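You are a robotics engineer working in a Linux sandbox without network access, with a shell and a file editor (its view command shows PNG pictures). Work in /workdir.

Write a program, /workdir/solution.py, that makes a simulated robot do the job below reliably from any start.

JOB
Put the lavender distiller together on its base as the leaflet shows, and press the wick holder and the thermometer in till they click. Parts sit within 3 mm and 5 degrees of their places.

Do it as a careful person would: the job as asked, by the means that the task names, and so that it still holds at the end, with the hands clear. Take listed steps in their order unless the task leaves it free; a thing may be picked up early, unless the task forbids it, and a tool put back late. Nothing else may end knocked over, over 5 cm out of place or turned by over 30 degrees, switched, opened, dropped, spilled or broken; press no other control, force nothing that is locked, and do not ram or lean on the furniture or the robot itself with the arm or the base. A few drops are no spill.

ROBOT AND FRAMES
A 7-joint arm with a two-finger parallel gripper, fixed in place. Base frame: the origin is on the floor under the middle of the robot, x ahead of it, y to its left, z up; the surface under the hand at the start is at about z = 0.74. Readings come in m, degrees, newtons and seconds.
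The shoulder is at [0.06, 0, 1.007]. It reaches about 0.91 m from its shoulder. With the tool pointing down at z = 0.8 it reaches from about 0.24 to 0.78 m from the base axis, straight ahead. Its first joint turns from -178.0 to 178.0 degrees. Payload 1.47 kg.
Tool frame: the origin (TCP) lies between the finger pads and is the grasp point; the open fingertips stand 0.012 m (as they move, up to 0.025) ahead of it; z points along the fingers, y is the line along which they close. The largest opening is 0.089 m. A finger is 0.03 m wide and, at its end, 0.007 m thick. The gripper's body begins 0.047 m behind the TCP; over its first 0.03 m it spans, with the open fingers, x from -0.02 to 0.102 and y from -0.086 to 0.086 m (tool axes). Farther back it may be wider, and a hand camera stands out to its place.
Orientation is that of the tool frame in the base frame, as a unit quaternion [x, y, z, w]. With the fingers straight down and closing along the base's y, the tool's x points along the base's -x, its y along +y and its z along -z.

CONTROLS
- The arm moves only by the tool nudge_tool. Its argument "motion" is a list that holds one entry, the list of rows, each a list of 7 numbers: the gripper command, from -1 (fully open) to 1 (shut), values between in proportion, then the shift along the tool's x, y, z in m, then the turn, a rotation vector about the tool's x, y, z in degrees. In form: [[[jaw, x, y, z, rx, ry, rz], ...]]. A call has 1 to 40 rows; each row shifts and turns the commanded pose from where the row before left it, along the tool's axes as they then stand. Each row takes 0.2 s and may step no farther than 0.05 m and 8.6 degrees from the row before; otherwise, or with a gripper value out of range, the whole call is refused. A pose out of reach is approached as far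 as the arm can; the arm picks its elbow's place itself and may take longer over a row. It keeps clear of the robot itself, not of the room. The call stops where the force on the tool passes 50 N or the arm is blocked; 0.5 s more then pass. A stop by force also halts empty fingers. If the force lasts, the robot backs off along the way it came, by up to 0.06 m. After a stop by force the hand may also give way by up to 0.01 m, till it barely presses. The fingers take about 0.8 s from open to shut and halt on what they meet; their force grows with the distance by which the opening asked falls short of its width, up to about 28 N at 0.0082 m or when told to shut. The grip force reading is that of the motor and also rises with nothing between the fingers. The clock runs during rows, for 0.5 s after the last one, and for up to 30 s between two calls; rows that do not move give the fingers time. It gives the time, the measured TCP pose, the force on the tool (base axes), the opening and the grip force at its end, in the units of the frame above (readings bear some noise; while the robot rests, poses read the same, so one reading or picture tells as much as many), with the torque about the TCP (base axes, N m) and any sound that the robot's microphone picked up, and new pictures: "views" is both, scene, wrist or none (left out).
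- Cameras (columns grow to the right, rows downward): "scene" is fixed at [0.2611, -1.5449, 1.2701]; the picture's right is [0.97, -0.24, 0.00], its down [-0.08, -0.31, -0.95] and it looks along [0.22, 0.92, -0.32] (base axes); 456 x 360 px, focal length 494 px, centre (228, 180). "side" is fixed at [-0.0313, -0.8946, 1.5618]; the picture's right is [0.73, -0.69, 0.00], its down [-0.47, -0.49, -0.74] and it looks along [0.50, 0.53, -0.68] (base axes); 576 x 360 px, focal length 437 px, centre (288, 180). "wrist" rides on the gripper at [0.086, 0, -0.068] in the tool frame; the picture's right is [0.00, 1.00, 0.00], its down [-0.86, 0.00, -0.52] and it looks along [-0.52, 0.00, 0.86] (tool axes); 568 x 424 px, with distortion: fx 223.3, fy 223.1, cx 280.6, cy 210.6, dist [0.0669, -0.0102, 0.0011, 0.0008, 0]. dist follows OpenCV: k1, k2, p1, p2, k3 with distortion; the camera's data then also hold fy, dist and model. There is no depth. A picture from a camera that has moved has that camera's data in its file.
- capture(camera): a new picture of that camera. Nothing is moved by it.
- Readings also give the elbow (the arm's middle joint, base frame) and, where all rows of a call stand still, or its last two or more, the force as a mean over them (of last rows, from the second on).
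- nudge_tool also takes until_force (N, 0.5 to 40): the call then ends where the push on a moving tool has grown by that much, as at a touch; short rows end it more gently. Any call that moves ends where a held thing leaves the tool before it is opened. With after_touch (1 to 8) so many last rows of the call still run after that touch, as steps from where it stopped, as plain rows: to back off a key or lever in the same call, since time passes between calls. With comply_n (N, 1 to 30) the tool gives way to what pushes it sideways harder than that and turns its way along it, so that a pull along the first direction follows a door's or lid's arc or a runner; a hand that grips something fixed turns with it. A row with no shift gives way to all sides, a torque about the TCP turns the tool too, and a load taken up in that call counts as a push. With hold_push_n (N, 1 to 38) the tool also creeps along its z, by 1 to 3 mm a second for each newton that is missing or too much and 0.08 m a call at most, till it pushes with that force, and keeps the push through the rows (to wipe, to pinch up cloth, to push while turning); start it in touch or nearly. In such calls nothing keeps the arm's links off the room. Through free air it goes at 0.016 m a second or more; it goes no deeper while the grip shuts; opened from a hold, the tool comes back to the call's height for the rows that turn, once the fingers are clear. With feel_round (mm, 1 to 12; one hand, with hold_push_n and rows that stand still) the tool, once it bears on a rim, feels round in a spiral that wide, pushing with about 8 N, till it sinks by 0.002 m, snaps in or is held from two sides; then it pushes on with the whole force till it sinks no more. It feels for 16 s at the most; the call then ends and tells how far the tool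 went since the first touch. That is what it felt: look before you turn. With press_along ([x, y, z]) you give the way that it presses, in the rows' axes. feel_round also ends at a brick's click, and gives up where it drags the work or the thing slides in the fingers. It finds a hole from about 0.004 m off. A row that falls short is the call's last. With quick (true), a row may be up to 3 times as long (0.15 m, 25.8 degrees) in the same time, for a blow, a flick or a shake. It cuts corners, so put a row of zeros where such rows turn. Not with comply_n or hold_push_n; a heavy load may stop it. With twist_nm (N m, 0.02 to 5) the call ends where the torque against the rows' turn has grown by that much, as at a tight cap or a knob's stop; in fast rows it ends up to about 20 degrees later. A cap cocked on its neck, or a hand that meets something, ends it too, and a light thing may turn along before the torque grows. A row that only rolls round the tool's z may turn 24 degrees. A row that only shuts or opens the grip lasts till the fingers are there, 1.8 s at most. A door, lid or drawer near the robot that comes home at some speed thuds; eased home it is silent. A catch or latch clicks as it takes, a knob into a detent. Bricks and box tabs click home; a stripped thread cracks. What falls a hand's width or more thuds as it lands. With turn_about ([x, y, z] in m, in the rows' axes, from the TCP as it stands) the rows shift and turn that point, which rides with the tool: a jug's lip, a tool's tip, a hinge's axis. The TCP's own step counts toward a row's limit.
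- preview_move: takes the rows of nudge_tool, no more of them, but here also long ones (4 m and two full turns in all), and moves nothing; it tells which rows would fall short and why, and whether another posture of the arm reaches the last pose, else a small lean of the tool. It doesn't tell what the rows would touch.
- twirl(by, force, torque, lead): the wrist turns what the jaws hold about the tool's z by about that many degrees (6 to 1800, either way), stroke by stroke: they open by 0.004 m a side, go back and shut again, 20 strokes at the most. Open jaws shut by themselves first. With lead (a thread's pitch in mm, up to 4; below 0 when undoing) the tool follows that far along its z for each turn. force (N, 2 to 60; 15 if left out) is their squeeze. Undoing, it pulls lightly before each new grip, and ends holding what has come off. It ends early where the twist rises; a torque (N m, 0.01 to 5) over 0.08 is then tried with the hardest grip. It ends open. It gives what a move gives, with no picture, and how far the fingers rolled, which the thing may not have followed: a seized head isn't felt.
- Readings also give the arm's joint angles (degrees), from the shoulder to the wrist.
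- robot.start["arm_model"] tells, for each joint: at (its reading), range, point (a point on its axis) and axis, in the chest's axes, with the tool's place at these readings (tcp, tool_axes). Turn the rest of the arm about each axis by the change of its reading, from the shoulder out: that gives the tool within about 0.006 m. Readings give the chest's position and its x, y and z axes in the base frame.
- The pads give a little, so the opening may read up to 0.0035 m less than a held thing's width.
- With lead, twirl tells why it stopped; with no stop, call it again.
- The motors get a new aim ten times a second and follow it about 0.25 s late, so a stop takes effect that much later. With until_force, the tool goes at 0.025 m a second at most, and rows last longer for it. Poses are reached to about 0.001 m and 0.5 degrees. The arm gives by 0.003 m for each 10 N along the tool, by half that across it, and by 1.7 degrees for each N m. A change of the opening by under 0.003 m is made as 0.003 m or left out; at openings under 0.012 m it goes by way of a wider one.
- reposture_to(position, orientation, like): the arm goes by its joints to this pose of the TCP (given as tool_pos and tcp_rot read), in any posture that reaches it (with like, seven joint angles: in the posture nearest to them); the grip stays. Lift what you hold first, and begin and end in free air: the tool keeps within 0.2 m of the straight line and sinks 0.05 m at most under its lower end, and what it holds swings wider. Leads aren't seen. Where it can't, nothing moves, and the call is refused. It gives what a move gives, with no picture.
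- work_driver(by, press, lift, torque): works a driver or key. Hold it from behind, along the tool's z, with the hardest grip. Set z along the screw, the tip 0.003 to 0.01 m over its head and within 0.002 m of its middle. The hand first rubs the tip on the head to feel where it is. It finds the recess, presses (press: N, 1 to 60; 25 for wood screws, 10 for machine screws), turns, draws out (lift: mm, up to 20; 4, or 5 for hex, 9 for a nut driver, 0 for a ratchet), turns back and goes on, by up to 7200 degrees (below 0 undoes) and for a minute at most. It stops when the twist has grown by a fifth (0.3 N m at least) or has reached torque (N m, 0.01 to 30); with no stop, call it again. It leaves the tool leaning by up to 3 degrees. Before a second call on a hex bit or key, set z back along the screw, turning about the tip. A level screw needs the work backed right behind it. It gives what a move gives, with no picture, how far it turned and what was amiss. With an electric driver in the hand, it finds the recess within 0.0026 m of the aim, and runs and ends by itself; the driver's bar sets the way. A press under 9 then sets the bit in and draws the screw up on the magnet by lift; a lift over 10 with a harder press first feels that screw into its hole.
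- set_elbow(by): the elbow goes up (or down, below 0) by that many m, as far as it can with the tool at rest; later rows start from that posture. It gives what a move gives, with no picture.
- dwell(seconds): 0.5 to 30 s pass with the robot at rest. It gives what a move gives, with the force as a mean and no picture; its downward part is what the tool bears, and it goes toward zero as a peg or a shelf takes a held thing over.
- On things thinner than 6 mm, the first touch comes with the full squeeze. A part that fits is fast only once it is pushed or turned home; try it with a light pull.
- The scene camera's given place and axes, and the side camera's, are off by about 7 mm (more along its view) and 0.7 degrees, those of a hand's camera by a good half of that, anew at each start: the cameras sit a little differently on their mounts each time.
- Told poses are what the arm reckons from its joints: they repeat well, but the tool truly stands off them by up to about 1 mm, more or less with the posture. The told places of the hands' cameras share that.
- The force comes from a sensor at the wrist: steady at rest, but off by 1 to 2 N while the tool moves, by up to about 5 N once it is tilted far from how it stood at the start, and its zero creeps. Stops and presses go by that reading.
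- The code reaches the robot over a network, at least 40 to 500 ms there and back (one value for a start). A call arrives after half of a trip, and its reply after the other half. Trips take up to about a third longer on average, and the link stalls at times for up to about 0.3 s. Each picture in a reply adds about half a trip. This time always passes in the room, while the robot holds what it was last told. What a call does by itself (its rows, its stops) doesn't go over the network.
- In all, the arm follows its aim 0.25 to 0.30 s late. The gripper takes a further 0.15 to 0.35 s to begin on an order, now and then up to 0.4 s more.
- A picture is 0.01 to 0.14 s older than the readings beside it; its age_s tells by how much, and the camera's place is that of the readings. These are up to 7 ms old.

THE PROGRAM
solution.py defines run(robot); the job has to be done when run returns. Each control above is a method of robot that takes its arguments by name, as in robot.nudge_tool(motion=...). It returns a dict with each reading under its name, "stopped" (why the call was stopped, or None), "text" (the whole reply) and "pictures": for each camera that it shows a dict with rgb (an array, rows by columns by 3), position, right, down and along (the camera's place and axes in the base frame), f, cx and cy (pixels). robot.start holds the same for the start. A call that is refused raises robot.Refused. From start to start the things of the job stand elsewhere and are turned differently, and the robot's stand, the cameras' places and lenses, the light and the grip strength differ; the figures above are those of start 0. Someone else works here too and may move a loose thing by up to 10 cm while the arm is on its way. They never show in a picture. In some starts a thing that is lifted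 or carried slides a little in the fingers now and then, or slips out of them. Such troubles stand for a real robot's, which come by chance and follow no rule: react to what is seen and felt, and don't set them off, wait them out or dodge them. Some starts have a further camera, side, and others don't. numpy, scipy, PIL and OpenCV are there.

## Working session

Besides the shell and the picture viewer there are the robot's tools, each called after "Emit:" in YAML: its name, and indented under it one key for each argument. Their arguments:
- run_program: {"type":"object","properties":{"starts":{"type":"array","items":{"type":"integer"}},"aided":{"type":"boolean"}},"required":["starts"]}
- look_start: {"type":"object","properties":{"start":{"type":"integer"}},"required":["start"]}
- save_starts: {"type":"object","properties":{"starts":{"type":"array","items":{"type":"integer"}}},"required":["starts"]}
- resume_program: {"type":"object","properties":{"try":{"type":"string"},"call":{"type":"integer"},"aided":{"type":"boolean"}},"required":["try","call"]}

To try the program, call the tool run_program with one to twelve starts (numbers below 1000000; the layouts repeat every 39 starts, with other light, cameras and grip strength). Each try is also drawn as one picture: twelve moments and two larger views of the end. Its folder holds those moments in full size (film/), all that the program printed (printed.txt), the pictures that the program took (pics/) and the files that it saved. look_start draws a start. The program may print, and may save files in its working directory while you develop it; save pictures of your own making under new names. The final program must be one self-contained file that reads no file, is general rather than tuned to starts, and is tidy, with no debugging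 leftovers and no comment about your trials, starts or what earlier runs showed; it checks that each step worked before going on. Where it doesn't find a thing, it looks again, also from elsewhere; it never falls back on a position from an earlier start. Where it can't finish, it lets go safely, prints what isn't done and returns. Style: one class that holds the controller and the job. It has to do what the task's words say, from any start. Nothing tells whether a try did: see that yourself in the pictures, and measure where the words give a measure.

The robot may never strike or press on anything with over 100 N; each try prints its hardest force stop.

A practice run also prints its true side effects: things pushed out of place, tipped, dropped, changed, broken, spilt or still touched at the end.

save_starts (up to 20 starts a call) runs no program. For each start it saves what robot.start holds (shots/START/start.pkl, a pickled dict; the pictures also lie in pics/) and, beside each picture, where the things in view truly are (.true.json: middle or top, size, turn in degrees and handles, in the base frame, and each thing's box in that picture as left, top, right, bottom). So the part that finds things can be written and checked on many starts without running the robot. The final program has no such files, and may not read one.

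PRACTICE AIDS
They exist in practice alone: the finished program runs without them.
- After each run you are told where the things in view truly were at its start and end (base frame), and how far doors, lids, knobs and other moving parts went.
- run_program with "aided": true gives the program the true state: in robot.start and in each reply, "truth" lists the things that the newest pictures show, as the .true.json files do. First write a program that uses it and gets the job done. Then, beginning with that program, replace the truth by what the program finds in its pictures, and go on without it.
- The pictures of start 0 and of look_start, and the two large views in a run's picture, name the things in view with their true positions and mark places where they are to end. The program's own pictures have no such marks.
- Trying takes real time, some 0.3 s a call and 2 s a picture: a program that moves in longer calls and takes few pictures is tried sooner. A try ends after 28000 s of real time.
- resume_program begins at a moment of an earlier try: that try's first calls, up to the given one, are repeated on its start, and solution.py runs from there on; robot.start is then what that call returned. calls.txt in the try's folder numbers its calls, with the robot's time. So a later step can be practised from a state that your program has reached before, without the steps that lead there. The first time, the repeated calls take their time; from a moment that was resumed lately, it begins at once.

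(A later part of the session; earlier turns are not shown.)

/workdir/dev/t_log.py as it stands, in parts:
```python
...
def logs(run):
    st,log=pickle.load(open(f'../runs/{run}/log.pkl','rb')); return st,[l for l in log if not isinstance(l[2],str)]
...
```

```bash
cd /workdir/dev; cat p4_see.py p5_find.py
```

```text
    # ------------------------------------------------------------ seeing

    def look(self):
        """Takes a picture with the hand's camera."""
        self.call('capture', camera='wrist')
        picture, width = self.state['pictures']['wrist'], self.state['gripper_width']
        told = camera_pose(picture)
        fingers = apply(inv(told @ self.eye) @ self.tool, corners(finger_boxes(width, width)))
        usable, tint = ~cover(self.lens, fingers, 3) & (self.lens.rays[..., 1] < 0.74), tints(picture['rgb'])
        usable[:3] = usable[:, :3] = usable[:, -3:] = False
        if np.count_nonzero(greenish(tint)) > 5000:
            self.table_tint = np.median(tint[greenish(tint)], axis=0)
        belief = beliefs(np.float32(tint - self.table_tint))
        return SimpleNamespace(picture=picture, told=told, tool=self.tool, usable=usable,
                               belief=belief, ground=belief[:, :2].max(1), telling=usable.ravel(),
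                               image=cv2.GaussianBlur(np.sqrt(picture['rgb'].astype(np.float32) + 4), (0, 0), 0.6),
                               load={self.load: self.tool @ self.held} if self.load else {})

    def in_front(self, name, view, rays):
        """How far along the rays of a view the first known thing other than the named one is met."""
        origin, first = (view.told @ self.eye)[:3, 3], np.full(len(rays), np.inf)
        for other, T in {**self.at, **view.load}.items():
            if other != name:
                near = norm(np.cross(unit(rays), apply(T, middle(other)) - origin), axis=1) < extent(other)
                if near.any():
                    first[near] = np.minimum(first[near], cast(SHAPES[other], T, origin, rays[near])[0])
        return first

    def visible_outline(self, name, T, view):
        """Points and tangents, in a thing's frame, of the edges that a view should show of it."""
        camera, pieces = view.told @ self.eye, []
        distance = norm(apply(T, middle(name)) - camera[:3, 3])
        for solid in SHAPES[name]:
            if distance < solid.sharp:
                eye = apply(inv(T @ solid.frame), camera[:3, 3])
                points, tangents, normals = outline(solid, eye, 2.5 * distance / self.lens.f[0])
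                R = solid.frame[:3, :3]
                pieces.append((apply(solid.frame, points), tangents @ R.T, normals @ R.T))
        points, tangents, normals = [np.vstack(column) for column in zip(*pieces)]
        rays = apply(T, points + 0.0004 * normals) - camera[:3, 3]
        seen = np.flatnonzero(view.usable[pixel_index(self.lens, project(self.lens, rays @ camera[:3, :3]))])
        first = np.minimum(cast(SHAPES[name], T, camera[:3, 3], rays[seen])[0], self.in_front(name, view, rays[seen]))
        return points[seen[first > 0.999]], tangents[seen[first > 0.999]]

    def fit(self, name, start, views, spread, frame=None, reaches=(6, 4, 3, 2, 2), calibrate=False):
        """Fits a thing's outline to the edges in some views. Gives its pose and the share of the outline found.

        spread tells how far it may be off, in mm and degrees, along and about the axes of frame.
        """
        frame = pose(apply(start, middle(name))) if frame is None else frame
        pivot, axes = frame[:3, 3], frame[:3, :3]
        spread = np.r_[spread, np.repeat([4, 0.6] if calibrate else [1e-4, 1e-4], 3)]
        spread = np.r_[spread * np.tile(np.repeat([MM, np.pi / 180], 3), 2), [0.0003] * 3 * len(views)]
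        x, T = np.zeros(len(spread)), start
        if calibrate:
            x[6:12] = *self.eye[:3, 3], *Rotation.from_matrix(self.eye[:3, :3]).as_rotvec()
        for round_, reach in enumerate(reaches):
            if round_ % 2 == 0:
                outlines = [self.visible_outline(name, T, view) for view in views]
            normal, pull, found = np.diag(spread ** -2), -x / spread ** 2, []
            for k, (view, (points, tangents)) in enumerate(zip(views, outlines)):
                if len(points) < 5:
                    continue
                camera = shifted(view.told @ self.eye, x[12 + 3 * k:15 + 3 * k])
                world, R = apply(T, points), camera[:3, :3]
                local = apply(inv(camera), world)
                pixels = project(self.lens, local)
                slopes = (project(self.lens, local[:, None] + 1e-5 * np.eye(3)) - pixels[:, None]) / 1e-5
                across = unit(np.einsum('ni,nij->nj', tangents @ T[:3, :3].T @ R, slopes))[:, ::-1] * [1, -1]
                offset, weight = find_edges(view.image, pixels, across, reach)
                slope = np.einsum('nij,nj->ni', slopes, across)
                J = np.zeros((len(points), len(x)))
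                J[:, :12] = np.hstack([slope @ R.T @ axes, np.cross(world - pivot, slope @ R.T) @ axes,
                                       -slope, -np.cross(local, slope)])
                J[:, 12 + 3 * k:15 + 3 * k] = -slope @ R.T
                found.append(weight * np.exp(-offset ** 2 / 1.5))
                weight = weight / (1 + (offset / (0.3 * reach)) ** 2)
                normal, pull = normal + J.T @ (J * weight[:, None]), pull + J.T @ (weight * offset)
            x += np.linalg.solve(normal, pull)
            T = swung(start, pivot, axes @ x[:3], axes @ x[3:6])
            if calibrate:
                self.eye = pose(x[6:9], Rotation.from_rotvec(x[9:12]).as_matrix())
        return T, np.concatenate(found).mean() if found else 0.0

    def vantage(self, point, distance, bearing, lean):
        """A tool pose and posture from which the camera looks at a point, or None. At bearing 0 it is on the far side."""
        tool = turn('z', heading(point - self.pivots[0]) + bearing) @ turn('y', -lean) @ turn('z', 180) @ DOWN
        camera = tool @ self.mount
        tool[:3, 3] = point - distance * unit(camera[:3, 2] - 0.15 * camera[:3, 1]) - camera[:3, 3]
        tool = raised(tool, max(depth_in(self.maps.loose, tool[None], self.carried()).max() + 0.012, 0))
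        postures, good = self.inverse(tool[None])
        return (tool, postures[0]) if good[0] and self.arm_clear(postures)[0] else None

    def views_of(self, point, choices, count):
        """Up to count views of a point, from those of the choices of distance, bearing and lean that work out."""
        views = []
        for choice in choices:
            place = self.vantage(point, *choice) if len(views) < count else None
            if place and self.route(place[1]) is not None:
                self.travel(*place)
                views.append(self.look())
        return views

    def calibrate(self, survey):
        """Finds how the camera truly sits on the hand, from views of the base from several sides."""
        self.update_maps()
        point, views = apply(self.at['base'], middle('base')), []
        for bearings in ((-110, -80, -50), (0, -20, 20), (110, 80, 50), (155, -155, 130, -130)):
            views += self.views_of(point, product((0.24, 0.3), bearings, (10, -10, 25, -25, 40, -40)), 1)
        views += self.views_of(point, product((0.22, 0.28), (0, 30, -30), (45, 35)), 1)
        self.align(survey + views)
        for name in list(self.at):
            self.refine(name, survey + views, 2)

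    def align(self, views):
        """Fits the base and the camera's place on the hand together."""
        self.at['base'] = self.fit('base', self.at['base'], views, (6, 6, 1, 0.05, 0.05, 3),
                                   reaches=(7, 6, 5, 4, 3, 2, 2), calibrate=True)[0]

    def settle(self, name, T, views, loose):
        """Fits a thing that rests about at T, off by about loose mm, to the views that show it largest."""
        frame, swing = pose(apply(T, middle(name))), np.degrees(loose * MM / extent(name))
        spin = 8 * loose if name == 'worm' else 0.01
        if abs(T[2, 2]) < 0.9:
            frame, spread = frame @ turn('z', heading(T[:3, 2])), (loose, loose, 0.5, spin, 2, swing)
        else:
            spread = (loose, loose, 0.4, 0.3, 0.3, swing if name in SYMMETRY else spin)
        sizes = np.array([self.size_in(name, T, view) for view in views])
        views = [views[k] for k in np.argsort(-sizes)[:5] if sizes[k] > 0]
        reaches = (7, 5, 3, 2, 2) if loose > 1.5 else (3, 2, 2)
        starts = T @ SPINS[::4] if name == 'worm' and loose > 1.5 else [T]
        return max((self.fit(name, start, views, spread, frame, reaches) for start in starts), key=lambda f: f[1])

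    def loosened(self, name, T, quality, views):
        """A better fit than a poor one, if the thing turns out to lean on something."""
        if quality < 0.65 and name not in TINY:
            free, better = self.fit(name, T, views, (4, 4, 4, 8, 8, 8), None, (8, 7, 6, 5, 4, 3, 2, 2))
            self.note('swung', name, T, free, quality, better)
            if better > quality + 0.12:
                return free, better
        return T, quality

    def size_in(self, name, T, view):
        """The share of a thing that lies in a view's picture, over its distance."""
        local = apply(inv(view.told @ self.eye) @ T, samples(name)[0])
        return view.usable[pixel_index(self.lens, project(self.lens, local))].mean() / norm(local.mean(0))

    def refine(self, name, views, loose):
        """Corrects where a thing stands, and tells whether it is there."""
        T, quality = self.settle(name, self.at[name], views, loose)
        self.note('refine', name, self.at[name], T, quality, self.evidence(name, T, views)[1])
        present = quality > (0.48 if name == 'base' else 0.31) and self.evidence(name, T, views)[1] > -0.8
        if present:
            self.at[name] = T
        return present

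    def check_load(self, view):
        """Measures how the load sits between the fingers, where it may have slid down or swung. Gives the slide."""
        name, start, closing = self.load, view.tool @ self.held, view.tool[:3, 1]
        level, pads = unit(np.cross(closing, UP)), apply(view.tool, UP * (tip(self.grasp.width) - self.grasp.depth / 2))
        frame = pose(pads, np.column_stack([level, closing, np.cross(level, closing)]))

        def slide(T):
            return apply(T @ inv(start), pads) - pads

        def likeliest(drops, swings, axis, spread, reaches):
            starts = [swung(start, pads, -frame[:3, 2] * drop * MM, axis * np.radians(swing))
                      for drop, swing in product(drops, swings if axis.any() else [0])]
            fits = [self.fit(name, moved, [view], spread, frame, reaches) for moved in starts]
            return max(((T, share - 12 * max(norm(slide(T)) - 0.002, 0)) for T, share in fits), key=lambda f: f[1])

        if name in ('stand', 'bucket'):
            spread, axis = (1.5, 0.7, 1.5, 1, 1, 4), frame[:3, 2]
        elif name == 'swan neck':
            spread, axis = (2, 0.4, 2, 2, 3, 1.5), closing
        else:
            hangs = start[2, 2] > 0.97 and name != 'worm'
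            spread, axis = (0.4, 0.2, 1.5, 0.3, 0.6 if hangs else 3, 0.4), closing * (not hangs)
        T, quality = self.fit(name, start, [view], np.minimum(spread, (0.4, 0.2, 0.6, 0.3, 0.4, 1)), frame, (3, 2, 2))
        slid, better = likeliest((-1, 2) if quality > 0.6 else range(-1, 15, 3), (0, -4, 4), axis, spread,
                                 (6, 4, 3, 2, 2) if spread[0] > 1 else (4, 3, 2, 2))
        self.note('load', name, self.held, inv(view.tool) @ T, quality, inv(view.tool) @ slid, better, self.grasp)
        if better > max(quality + (0.03 if spread[0] > 1 else 0.1), 0.38):
            T, quality = slid, better
        if quality < 0.52 and name not in SMALL:
            slid, better = likeliest((0, 4, 8), np.arange(-45, 46, 2.5), closing,
                                     np.maximum(spread, (1, 0, 1.5, 0, 2, 0)), (5, 3, 2, 2))
            self.note('swung', name, T, slid, quality, better)
            T = slid if better > quality + 0.1 else T
        self.held, view.load = inv(view.tool) @ T, {name: T}
        return slide(T) @ view.tool[:3, 2]

    # ------------------------------------------------------------ finding things

    def paint(self, name, T, view, most=np.inf):
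        """Pixels that a thing covers in a view (flat indices, thinned to about most), their materials and weight."""
        camera = view.told @ self.eye
        pixels = np.flatnonzero(cover(self.lens, [apply(inv(camera) @ T, cloud(name, 0.008))], 2) & view.usable)
        weight = int(len(pixels) / most) + 1
        pixels = np.random.default_rng(0).permutation(pixels)[::weight]
        stuff = cast(SHAPES[name], T, camera[:3, 3], self.lens.rays.reshape(-1, 3)[pixels] @ camera[:3, :3].T)[1]
        return pixels[stuff > 0], stuff[stuff > 0], weight

    def explain(self, view, name, T):
        """Takes a known thing out of a view's evidence. Bare wood and slate stay, as a ground for other things."""
        pixels, stuff, _ = self.paint(name, T, view)
        painted = np.zeros(view.usable.shape, int)
        painted.flat[pixels] = stuff
        view.telling &= ~grown(painted > MATERIALS.index('slate'), 8 if name == 'leaflet' else 2).ravel()
        for material in (MATERIALS.index('wood'), MATERIALS.index('slate')):
            pixels = grown(painted == material, 2).ravel()
            view.ground[pixels] = np.maximum(view.ground[pixels], view.belief[pixels, material])

    def sift(self, view, known, size):
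        """Marks the pixels of a view that can tell of things up to a size, other than the known ones."""
        camera = view.told @ self.eye
        rays = self.lens.rays @ camera[:3, :3].T
        on_table = self.ground[cells(camera[:3, 3] + rays * (TABLE - camera[2, 3]) / np.minimum(rays[..., 2:], -1e-3), 5)]
        view.telling, view.ground = (view.usable & on_table).ravel(), view.belief[:, 0].copy()
        for name, T in {**known, **view.load}.items():
            self.explain(view, name, T)
        radius = 1.2 * size * self.lens.f[0] / (camera[2, 3] - TABLE)
        cores = clearance(view.ground.reshape(on_table.shape) > -1) > radius
        view.telling &= (clearance(cores) > radius + 3).ravel()

    def evidence(self, name, T, views):
        """How much the colours in some views speak for a thing at T: in all, and for each of its pixels."""
        total, count = 0.0, 0
        for view in views:
            if self.size_in(name, T, view) > 0:
                pixels, stuff, weight = self.paint(name, T, view, 1000)
                total += weight * (view.belief[pixels, stuff] - view.ground[pixels]) @ view.telling[pixels]
                count += weight * view.telling[pixels].sum()
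        return total, total / (count + 30)

    def volume(self, views, area):
        """A grid over some cells of the table, with what the sifted views tell of each material at each point."""
        low, high = (np.argwhere(area).min(0) - 5) * 5 * CELL + CORNER, (np.argwhere(area).max(0) + 5) * 5 * CELL + CORNER
        ticks = [np.arange(*axis, dtype='f4') for axis in zip([*low, TABLE + 0.004], [*high, TABLE + 0.135], VOXEL)]
        points = np.stack(np.meshgrid(*ticks, indexing='ij'), -1)
        total, weights = np.zeros((*points.shape[:3], len(MATERIALS)), 'f4'), 3
        for view in views:
            local = apply(np.float32(inv(view.told @ self.eye)), points)
            pixels = np.ravel_multi_index(pixel_index(self.lens, project(self.lens, local)), view.usable.shape)
            weight = view.telling[pixels] / (np.einsum('...i,...i', local, local) + 0.02)
            total += (view.belief - view.ground[:, None])[pixels] * weight[..., None]
            weights = weights + weight
        total /= weights[..., None]
        feet = points[:, :, 0] - UP * 0.004
        if 'base' in self.at:
            board = SHAPES['base'][0].points[1]
            feet[(np.abs(apply(inv(self.at['base']), feet)) < board).all(2), 2] += board[2]
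        i, j = np.nonzero(grown(total[:, :, :4].max((2, 3)) > 0.3, 12) & area[cells(feet, 5)])
        seeds = np.ravel_multi_index((i, j, np.where(feet[i, j, 2] > TABLE + 0.008, 2, 0), 0 * i), total.shape)
        return SimpleNamespace(values=total.ravel(), strides=np.array(total.strides[:3]) // 4, seeds=seeds, feet=feet[i, j])

    @staticmethod
    def guesses(name, volume):
        """Poses of a thing at the few places where it fits a volume best, in every way in which it can rest."""
        (points, stuff), tables, places = samples(name), [], []
        for group in stances(name) if len(volume.seeds) else ():
            best, which = np.full(len(volume.seeds), -np.inf), np.zeros(len(volume.seeds), int)
            for k, T in enumerate(group):
                offsets = np.int64(np.floor(apply(T, points) / VOXEL + [0.5, 0.5, 0.01])) @ volume.strides + stuff
                rough = volume.values.take(volume.seeds[:, None] + offsets[:16], mode='clip').mean(1)
                kept = np.flatnonzero(rough > 0)
                score = volume.values.take(volume.seeds[kept, None] + offsets, mode='clip').mean(1)
                which[kept[score > best[kept]]], best[kept] = k, np.maximum(best[kept], score)
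            tables.append((group, best, which))
        overall = np.max([best for _, best, _ in tables] or [[0]], 0)
        while overall.max() > 0.2 and len(places) < 4:
            places.append(norm(volume.feet - volume.feet[overall.argmax()], axis=1) < max(0.03, 0.8 * extent(name)))
            overall[places[-1]] = 0
        for place, (group, best, which) in product(places, tables):
            k = np.where(place, best, 0).argmax()
            if place[k] and best[k] > 0:
                yield pose(volume.feet[k]) @ group[which[k]]

    def search(self, names, views, area, least_share=0.15):
        """Looks for things on some cells of the table. Those that explain most of the views are accepted first."""
        names = [name for name in names if name not in self.at]
        if not (names and views and area.any()):
            return
        for view in views:
            self.sift(view, self.at, max(map(extent, names)))
        volume, queue = self.volume(views, area), []
        for name in names:
            queue += [(self.evidence(name, T, views)[0], name, T, None) for T in self.guesses(name, volume)]
        while queue:
            queue.sort(key=lambda entry: entry[0])
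            promised, name, T, quality = queue.pop()
            least = 0.3 if name in TINY else 1.0
            if name in self.at or self.evidence(name, T, views)[1] < least / 2:
                continue
            if quality is None:
                T, quality = self.settle(name, T, views, 4)
            total, each = self.evidence(name, T, views)
            merit = total * min(quality + 0.25, 1) * (1 if T[2, 2] > 0.9 else 0.85)
            self.note('guess', name, T, total, each, quality, merit)
            if each < least or quality < least_share:
                continue
            if merit < 0.999 * promised:
                queue.append((merit, name, T, quality))
            else:
                self.at[name] = T
                self.note('found', name, T, total, each, quality, merit)
                for view in views:
                    self.explain(view, name, T)
        if any(name in self.at for name in names):
            self.search(names, views, area, least_share)

    def centred(self, name, T, views):
        """Slides a pose over the table to where the colours speak most for it."""
        for stride in (0.006, 0.003):
            T = max([T, *[shifted(T, polar(stride, a)) for a in range(0, 360, 60)]],
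                    key=lambda moved: self.evidence(name, moved, views)[0])
        return T

    def identify(self, name, views):
        """Settles how a part rests, by trying every way. Tells whether it is there at all."""
        T, bulk, fits = self.at[name], cloud(name).mean(0), []
        foot = pose([*apply(T, bulk)[:2], apply(T, cloud(name))[:, 2].min()]) @ turn('z', heading(T[:3, 2]))
        others = [foot @ turn('z', a) @ shifted(rest, apply(rest, bulk) * [-1, -1, 0])
                  for rest in rests(name) if name not in SYMMETRY
                  for a in range(0, 360, 360 if abs(rest[2, 2]) > 0.99 else 24 if name in SMALL else 180)]
        for start in [T, *[self.centred(name, other, views) for other in others]]:
            fitted, quality = self.settle(name, start, views, 3)
            fits.append((quality + 0.1 * self.evidence(name, fitted, views)[1] + 0.04 * (start is T), fitted, quality))
        self.note('identify', name, fits)
        self.at[name] = self.loosened(name, *max(fits, key=lambda f: f[0])[1:], views)[0]
        return self.refine(name, views, 1.5)

    def sweep(self, distance, offset):
        """Views of the whole table, from two rings around the robot."""
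        views, margin = [], clearance(self.ground)
        for radius, lean, bearings in ((0.42, 12, range(-120, 121, 30)), (0.70, 35, range(135, -136, -30))):
            for bearing in bearings:
                point, beyond = [polar(r, bearing + offset, TABLE) + self.pivots[0] * [1, 1, 0]
                                 for r in (radius, max(radius, 0.55))]
                if margin[cells(beyond, 5)] < 6 or not self.ground.any():
                    views += self.views_of(point, [(distance, 0, lean), (distance, 0, lean + 12)], 1)
        return views

    def circle(self, point, distance):
        """Three views of a point: one from above and one from either side."""
        views = []
        for bearings, leans in (((0, 30, -30), (25, 35, 45, 10)), ((70, 40, 100), (-5, 10, 45, -25)),
                                ((-70, -40, -100), (-5, 10, 45, -25))):
            views += self.views_of(point, [(distance, bearing, lean) for lean in leans for bearing in bearings], 1)
        return views

    def search_all(self, views, area, least_share=0.15):
        for names in (FIXTURES, [name for name in STEPS if name not in SMALL], STEPS):
            self.search([name for name in names if name != self.load], views, area, least_share)

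    def survey(self):
        """Finds the table and all that stands on it, and calibrates the camera."""
        views = []
        for distance, offset in ((0.48, 0), (0.52, 15)):
            if 'base' not in self.at:
                views += self.sweep(distance, offset)
                self.ground = table_top([view.picture for view in views])
                self.search(FIXTURES, views, self.ground)
        if 'base' not in self.at:
            raise Lost('the base is nowhere to be seen')
        self.align(views)
        self.search_all(views, self.ground)
        self.calibrate(views)
        self.examined = {name for name, T in self.at.items() if T[2, 2] > 0.9 and name not in (*TINY, 'funnel')}

    def lose(self, name, point):
        self.at.pop(name, None)
        self.examined.discard(name)
        self.missed[name] = np.array([*point[:2], TABLE])

    def watch(self, view):
        """Checks in a view that the loose things around still stand where they did."""
        for name, T in list(self.at.items()):
            if name not in self.done and self.size_in(name, T, view) > 2.2 and self.evidence(name, T, [view])[1] < -1.2:
                self.note('gone', name, self.evidence(name, T, [view])[1])
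                self.lose(name, T[:3, 3])
        if self.missed:
            raise Trouble(f'the {" and the ".join(self.missed)} moved')

    def find(self, wanted):
        """Looks for things near where they were missed; for the wanted one and the base, all over the table."""
        self.update_maps()
        self.rise()
        self.set_fingers(OPEN)
        base_moved = 'base' not in self.at
        while self.missed:
            name, point = self.missed.popitem()
            if name not in self.at:
                around = np.zeros_like(self.ground)
                around[cells(point, 5)] = True
                views = self.circle(point, 0.45 if name == 'base' else 0.3)
                self.search_all(views, self.ground & (clearance(around) < 25), 0.28)
                if name == wanted and name not in self.at and not base_moved:
                    self.search_place(name, point)
                self.update_maps()
        for name, (distance, offset) in product(('base', wanted), ((0.44, 15), (0.36, 0))):
            if name not in self.at:
                self.search_all(self.sweep(distance, offset), self.ground)
                self.update_maps()
        if 'base' not in self.at:
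            raise Lost('the base is nowhere to be seen')
        if base_moved:
            self.refine('base', self.circle(apply(self.at['base'], middle('base')), 0.36), 2)
            self.at.update({name: self.at['base'] @ T for name, T in self.done.items()})
        if wanted not in self.at:
            raise Lost(f'the {wanted} is nowhere to be seen')

    def search_place(self, name, point):
        """Looks whether a part that was missed at a point sits in its own place, or is caught on a rim above that."""
        goal = self.goal(name)
        if norm(goal[:2, 3] - point[:2]) < 0.2:
            views = self.circle(apply(goal, middle(name)), 0.24)
            starts = raised([goal] * (len(STEPS[name].rims) + 1), [0, *STEPS[name].rims])
            fits = [self.loosened(name, *self.settle(name, start, views, 4), views) for start in starts]
            T, quality = max(fits, key=lambda f: f[1])
            self.note('place', name, T, quality, self.evidence(name, T, views)[1], goal)
            if quality > 0.45 and self.evidence(name, T, views)[1] > 0.3:
                self.at[name] = T
                self.examined.add(name)
```

```bash
cd /workdir/dev; cat n.sh; cat dbg.py; ls ../runs | tail -12; grep -n "lid" ../runs/019_start13/notes.txt | cut -c1-260 | tail -30
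```

```text
#!/bin/bash
grep -E "^##|found|plan|gone| place " /workdir/runs/$1/notes.txt | grep -v "slipped" | sed -E 's/ cost [0-9.]+//; s/\[[ 0-9.-]{25,}\]$//; s/vs truth/vs/; s/ +/ /g' | cut -c1-115 | uniq


# ======================= development wrapper =======================
import pickle, time, os, traceback
np.set_printoptions(precision=1, suppress=True, linewidth=200)
DROP = {}; SALT = 0
class Tap:
    def __init__(s, robot):
        s.r = robot; s.start = robot.start; s.Refused = robot.Refused; s.n = 0; s.log = []; s.truth = {}; s.pics = 0; s.notes = []
        s.see(robot.start)
    def see(s, r):
        for t in r.get('truth') or []: s.truth[t['name']] = t
    def __getattr__(s, name):
        def f(**kw):
            t = time.time()
            try: r = getattr(s.r, name)(**kw)
            except s.Refused as e:
                s.log.append((name, kw, str(e))); raise
            s.n += 1; s.see(r); s.pics += name == 'capture'
            s.log.append((name, kw, r))
            with open('trace.txt', 'a') as o:
                o.write('%d %s t=%.1f real=%.1f p=%s w=%s F=%s q=%s %s %s\n' % (s.n, name, r.get('time', 0), time.time() - t, r.get('tool_pos'), r.get('gripper_width'), r.get('ft_force'), r.get('joint angles'), kw.get('until_force', ''), (r.get('stopped') or '')[:90] + ' ' + str(r.get('heard', ''))))
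            return r
        return f
def diff(A, B):
    return (B - A)[:3, 3] * 1e3, Rotation.from_matrix(B[:3, :3] @ A[:3, :3].T).as_rotvec(degrees=True)
_print = print
def print(*a, **k):
    if 'file' in k or not DROP or str(a[0]).startswith(('LOST', 'Not', 'The d', 'calls')): _print(*a, **k)
    if 'file' not in k:
        with open('notes.txt', 'a') as o: _print('##', *a, file=o)
class Dev(Distiller):
    drops = ()
    def note(s, what, name, *a):
        s.robot.notes.append((s.robot.n, what, name, a if what in ('load', 'placed') else None, dict(s.at) if what in ('load','plan','placed') else None))
        tr = true_poses(s.robot.truth.values()).get(name); out = [s.robot.n, what, name]
        if what == 'refine':
            out += ['moved', *diff(a[0], a[1]), 'q %.2f e %.1f' % (a[2], a[3])]
            if tr is not None: out += ['vs truth', (apply(a[1], middle(name)) - apply(tr, middle(name))) * 1e3]
        elif what == 'load':
            out += ['moved', diff(a[0], a[1])[0], 'q %.2f' % a[2], 'alt', *diff(a[0], a[3]), 'q %.2f' % a[4], 'SLID' if a[4] > a[2] + (.03 if name in ('stand','bucket','swan neck') else .12) else '']
            if tr is not None: out += ['vs truth', (apply(s.tool @ a[1], middle(name)) - apply(tr, middle(name))) * 1e3 @ s.tool[:3, :3], 'tilt %.1f/%.1f' % (angle((s.tool @ a[1])[:3, 2], UP), angle(tr[:3, 2], UP))]
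        elif what == 'inspect': out += ['e %.1f q %.2f' % (a[0], a[1][1]), (a[1][0] - s.at[name])[:3, 3] * 1e3, a[2]]
        elif what == 'place': out += ['q %.2f e %.1f' % a[1:3], *diff(a[3], a[0])]
        elif what == 'swung': out += [*diff(a[0], a[1]), 'q %.2f -> %.2f' % a[2:4]]
        elif what == 'width': out += ['%.1f of %.1f' % (a[0] * 1e3, a[1] * 1e3)]
        elif what == 'sink': out += [a[0] * 1e3, a[1], a[2]]
        elif what == 'press': out += [a[0], a[1] * 1e3, a[2], 'z %.4f' % a[3], a[4], 'true z', [t['foot_top_z'] for t in s.robot.truth.values() if t['name'] in ('wick holder', 'thermometer')]]
        elif what == 'guess' or what == 'found' and s.robot.n < 30: return
        elif what == 'found':
            out += ['%.0f e %.1f q %.2f' % a[1:4]]
            out += ['at', a[0][:2, 3] * 1e3, 'tilt %d' % angle(a[0][:3, 2], UP)]
            if tr is not None: out += ['vs truth', (apply(a[0], middle(name)) - apply(tr, middle(name))) * 1e3, 'tilt %d' % angle(tr[:3, 2], UP)]
        elif what == 'identify':
            f = sorted(a[0], key=lambda f: -f[0]); other = [g for g in f if angle(g[1][:3, 2], f[0][1][:3, 2]) > 20][:2]
            out += ['%.2f tilt %d off %d;' % (g[0], angle(g[1][:3, 2], UP), angle(g[1][:3, 2], tr[:3, 2]) if tr is not None else -1) for g in f[:1] + other]
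        elif what == 'placed':
            out += ['free', (apply(a[1], middle(name)) - apply(a[0], middle(name))) * 1e3, 'tilt %.1f q %.2f' % (angle(a[1][:3, 2], UP), a[2])]
            if tr is not None: out += ['true', (inv(s.at['base']) @ tr)[:3, 3] * 1e3, 'tilt', angle(tr[:3, 2], UP).round(), 'seen', (inv(s.at['base']) @ s.at[name])[:3, 3] * 1e3]
        elif what == 'plan':
            m = a[0]; out += [m.final, 'cost %.1f lean %d' % (m.grasp.cost, angle(m.perch[:3, 2], -UP)), m.posture.round()]
        else: out += list(a)
        with open('notes.txt', 'a') as o: print(*out, file=o)
    tries = None; count = None; table_mode = False; picked = False
    def advance(s, name):
        if s.tries is None:
            s.tries = dict.fromkeys(STEPS, 0); s.rng = np.random.default_rng(int(abs(s.robot.start['tool_pos'][0]) * 1e4) + SALT)
            s.drops = {n for n in STEPS if s.rng.random() < DROP.get(n, DROP.get('*', 0))}
        try: Distiller.advance(s, name)
        except Trouble as e:
            s.tries[name] += 1
            if s.tries[name] > 5: raise Lost('DBG ABORT ' + str(e))
            raise
        if s.robot.n > 1800: raise Lost('DBG ABORT calls')
    def assemble(s):
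        try: Distiller.assemble(s)
        except Lost as e:
            if not DROP or 'calls' in str(e): raise
            print('LOST', e, '-> table mode'); s.table_mode = True
            for name in s.left()[1:]:
                s.picked = False
                for k in range(8):
                    try:
                        if not s.picked: s.advance(name)
                    except Trouble as t: print(t)
                    except Lost as t: print('LOST', t); break
    def install(s, name):
        if not s.table_mode: return Distiller.install(s, name)
        if name in s.drops: s.fall()
        s.picked = True; print('table ok', name); s.set_down(s.origin[None])
    def lower(s, target, entry):
        if s.load in s.drops: s.fall()
        return Distiller.lower(s, target, entry)
    def call(s, control, **kw):
        ok = Distiller.call(s, control, **kw)
        if s.load and s.load in s.drops and control == 'reposture_to':
            s.aim = pose(kw['position'], Rotation.from_quat(kw['orientation']).as_matrix())
            if s.rng.random() < .5: s.fall(s.rng.choice([.02, .035]))
        elif s.load and s.load in s.drops and control == 'capture' and s.rng.random() < .15: s.fall()
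        return ok
    def fall(s, speed=0):
        name = s.load; s.drops.discard(name)
        d = polar(-speed, heading(s.aim[:3, 3]) + s.rng.choice([-70, 70])); loc = d @ s.aim[:3, :3]
        jaw = 1 - 2 * min(s.grasp.width + .02, OPEN) / OPEN
        h = apply(s.tool @ s.held, cloud(name))[:, 2].min() - TABLE
        s.robot.nudge_tool(motion=[[[jaw, *map(float, loc), 0, 0, 0]] * 3 + [[jaw, 0, 0, 0, 0, 0, 0]] * 4 + [[1, 0, 0, 0, 0, 0, 0]] * 7]); s.aim = shifted(s.aim, 3 * d)
        print('DROP', name, 'n', s.robot.n, 'h %.0f' % (h * 1e3), 'speed', speed, 'at', s.aim[:2, 3] * 1e3, 'base dist %.0f' % (norm((s.aim - s.at['base'])[:2, 3]) * 1e3))
        Distiller.call(s, 'dwell', seconds=.5)
        print('DROP FAILED', name)
def run(robot):
    tap = Tap(robot); D = Dev(tap); t = time.time()
    try: D.run()
    except Exception: traceback.print_exc()
    print('calls', tap.n, 'pics', tap.pics, 'real %.0f' % (time.time() - t), 'cpu %.0f' % time.process_time(), 'sim', D.state['time'], 'eye', *diff(np.eye(4), D.eye))
    pickle.dump((robot.start, tap.log), open('log.pkl', 'wb')); pickle.dump(([n for n in tap.notes if n[4] is not None], D.eye, D.ground), open('notes.pkl', 'wb'))
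016_start38
016_start61
017_start2
017_start5
018_start10
018_start3
018_start6
018_start9
019_start11
019_start13
019_start14
019_start15
283:696 refine lid moved [-0. -0.  0.] [-0.  0.  0.] q 0.90 e 3.1 vs truth [ 0.4 -1.9 -0. ]
284:696 plan lid True cost 2.3 lean 39 [-46.  46.   0.  53.  15.  44. 157.]
285:700 refine lid moved [0. 0. 0.] [0. 0. 0.] q 0.00 e 0.0 vs truth [ 0.4 -1.9 -0. ]
286:## the lid is not where it was
287:712 found lid 26383 e 3.4 q 0.91 at [ 649.4 -563.8] tilt 0 vs truth [ 0.4 -1.8 -0.1] tilt 0
288:723 identify lid 1.26 tilt 0 off 0; 0.84 tilt 179 off 179; 0.46 tilt 90 off 90;
289:723 refine lid moved [-0.  -0.   0.1] [-0. -0. -0.] q 0.90 e 3.2 vs truth [ 0.8 -2.1  0.1]
290:723 plan lid True cost 2.3 lean 40 [-46.  46.   0.  53.  15.  44. 157.]
291:727 refine lid moved [0. 0. 0.] [0. 0. 0.] q 0.00 e 0.0 vs truth [ 0.8 -2.1  0.1]
292:## the lid is not where it was
293:739 found lid 26546 e 3.4 q 0.90 at [ 649.8 -563.8] tilt 0 vs truth [ 0.8 -1.8 -0. ] tilt 0
294:750 identify lid 1.26 tilt 0 off 0; 0.84 tilt 179 off 179; 0.42 tilt 90 off 90;
295:750 refine lid moved [-0.  0. -0.] [-0.  0.  0.] q 0.91 e 3.2 vs truth [ 0.6 -1.9 -0.1]
296:750 plan lid True cost 2.3 lean 39 [-46.  46.   0.  53.  15.  44. 157.]
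297:754 refine lid moved [0. 0. 0.] [0. 0. 0.] q 0.00 e 0.0 vs truth [ 0.6 -1.9 -0.1]
298:## the lid is not where it was
299:766 found lid 26694 e 3.4 q 0.88 at [ 649.7 -563.8] tilt 0 vs truth [ 0.7 -1.8 -0.1] tilt 0
300:777 identify lid 1.27 tilt 0 off 0; 0.82 tilt 179 off 179; 0.45 tilt 91 off 91;
301:777 refine lid moved [-0. -0. -0.] [-0.  0.  0.] q 0.91 e 3.2 vs truth [ 0.6 -1.8 -0.1]
302:777 plan lid True cost 2.3 lean 40 [-46.  46.   0.  53.  15.  44. 157.]
303:781 refine lid moved [0. 0. 0.] [0. 0. 0.] q 0.00 e 0.0 vs truth [ 0.6 -1.8 -0.1]
304:## the lid is not where it was
305:793 found lid 26738 e 3.4 q 0.89 at [ 649.6 -563.8] tilt 0 vs truth [ 0.6 -1.8 -0. ] tilt 0
306:804 identify lid 1.24 tilt 0 off 0; 0.81 tilt 179 off 179; 0.43 tilt 91 off 91;
307:804 refine lid moved [-0. -0. -0.] [-0.   0.1 -0. ] q 0.89 e 3.1 vs truth [ 0.5 -1.8 -0. ]
308:804 plan lid True cost 2.3 lean 39 [-46.  46.   0.  53.  15.  44. 157.]
309:808 refine lid moved [0. 0. 0.] [0. 0. 0.] q 0.00 e 0.0 vs truth [ 0.5 -1.8 -0. ]
310:## LOST DBG ABORT the lid is not where it was
311:820 found lid 26622 e 3.4 q 0.89 at [ 649.5 -563.8] tilt 0 vs truth [ 0.5 -1.8  0. ] tilt 0
376:## Not done: stand, sieve, bucket, column, worm, basket, lid, helmet, swan neck, thermometer
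```

```bash
cd /workdir/dev; sed -n 695,701p ../runs/019_start13/trace.txt | cut -c1-200; cat t_ov3.py; cat t_log.py
```

```text
695 reposture_to t=1392.7 real=0.7 p=[0.6385, -0.4744, 1.0363] w=0.0884 F=[1.1, -0.7, 0.7] q=[-29.4, 36.4, -2.8, 69.2, -42.9, 52.2, 72.8]   
696 capture t=0.0 real=0.8 p=None w=None F=None q=None   
697 nudge_tool t=1395.6 real=1.1 p=[0.6386, -0.4744, 1.0368] w=0.0462 F=[1.0, -1.1, 0.8] q=[-29.5, 36.4, -2.8, 69.1, -42.9, 52.1, 72.8]   
698 reposture_to t=1398.2 real=1.1 p=[0.6219, -0.5396, 1.106] w=0.0462 F=[0.4, -1.2, -0.5] q=[-45.2, 37.0, -1.5, 59.0, 15.3, 46.4, 157.2]   
699 reposture_to t=1400.2 real=0.9 p=[0.644, -0.5605, 1.057] w=0.0462 F=[0.5, -1.3, -0.1] q=[-45.1, 45.8, -1.5, 52.3, 15.8, 44.1, 156.5]   
700 capture t=0.0 real=0.7 p=None w=None F=None q=None   
701 nudge_tool t=1403.5 real=1.0 p=[0.6437, -0.5604, 1.056] w=0.0888 F=[0.7, -1.3, 0.0] q=[-45.1, 45.8, -1.5, 52.5, 15.9, 43.9, 156.4]   
exec(open('t_log.py').read().split("if __name__")[0])
# usage: name RUN n1,n2 ; overlays the believed pose from notes.pkl
name,run,ns=sys.argv[1:4]; ims=[]
D,log=opened(run); notes,eye,ground=pickle.load(open(f'../runs/{run}/notes.pkl','rb')); D.eye=eye
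for n in map(int,ns.split(',')):
    v=view_at(D,log,n); m=[x for x in notes if x[0]<=n and x[2]==name][-1]
    T=v.tool@m[3][1] if m[1]=='load' else m[4][name]; D.at={}
    p,_=D.visible_outline(name,T,v); px=project(D.lens,apply(inv(v.told@D.eye)@T,p))
    c=project(D.lens,apply(inv(v.told@D.eye)@T,middle(name))).astype(int); R=int(os.environ.get('R',80)); x0,y0=np.clip(c-R,0,D.lens.size-2*R)
    im=cv2.resize(v.picture['rgb'][y0:y0+2*R,x0:x0+2*R,::-1],(300,300),interpolation=cv2.INTER_CUBIC); im2=im.copy()
    for u in (px-[x0,y0]+.5)*150/R: cv2.circle(im2,tuple(u.astype(int)),1,(0,0,255),-1)
    cv2.putText(im,f'{run[4:]}:{n}',(4,14),0,.5,(0,0,255)); ims.append(np.vstack([im,im2]))
cv2.imwrite('/tmp/o.png',np.hstack(ims))
exec(open('t_sets.py').read())
np.set_printoptions(precision=1,suppress=True,linewidth=200)
def logs(run):
    st,log=pickle.load(open(f'../runs/{run}/log.pkl','rb')); return st,[l for l in log if not isinstance(l[2],str)]
def view_at(D,log,n):
    for l in log[:n]:
        D.state.update({k:v for k,v in l[2].items() if k!='pictures'})
    D.robot.pic=log[n-1][2]['pictures']['wrist']; v=D.look(); v.truth=true_poses(log[n-1][2].get('truth') or []); return v
def opened(run):
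    st,log=logs(run); r=Fake(); r.start=st; D=Distiller(r); D.note=lambda *a:None
    import re
    m=re.search(r'eye \[(.*?)\] \[(.*?)\]',open(f'../runs/{run}/printed.txt').read())
    D.eye=pose(np.array(m[1].split(),float)*MM,Rotation.from_rotvec(np.array(m[2].split(),float),degrees=True).as_matrix())
    return D,log
if __name__=='__main__' and 't_log' in sys.argv[0]:
    ims=[]; cache={}
    for a in sys.argv[1:]:
        run,ns=a.split(':'); log=logs(run)[1]
        for n in map(int,ns.split(',')):
            im=log[n-1][2]['pictures']['wrist']['rgb'][110:370,150:410,::-1]; im=cv2.resize(im,(400,400),interpolation=cv2.INTER_CUBIC); cv2.putText(im,f'{run[4:]}:{n}',(4,14),0,.5,(0,0,255)); ims.append(im)
    ims+=[ims[0]*0]*(-len(ims)%4)
    cv2.imwrite('/tmp/o.png',np.vstack([np.hstack(ims[i:i+4]) for i in range(0,len(ims),4)]))
```

```bash
cd /workdir/dev; export OMP_NUM_THREADS=1; cat > t_full.py <<'E'
exec(open('t_log.py').read().split("if __name__")[0])
ims=[]
for a in sys.argv[1:]:
    run,ns=a.split(':'); log=logs(run)[1]
    for n in map(int,ns.split(',')):
        im=log[n-1][2]['pictures']['wrist']['rgb'][...,::-1].copy(); cv2.putText(im,f'{run[4:]}:{n}',(4,14),0,.5,(0,0,255)); ims.append(im)
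ims+=[ims[0]*0]*(-len(ims)%2 if len(ims)>1 else 0)
cv2.imwrite('/tmp/o.png',np.vstack([np.hstack(ims[i:i+2]) for i in range(0,len(ims),2)]))
E
python3 t_full.py 019_start13:700
```

```text
(no output)
```

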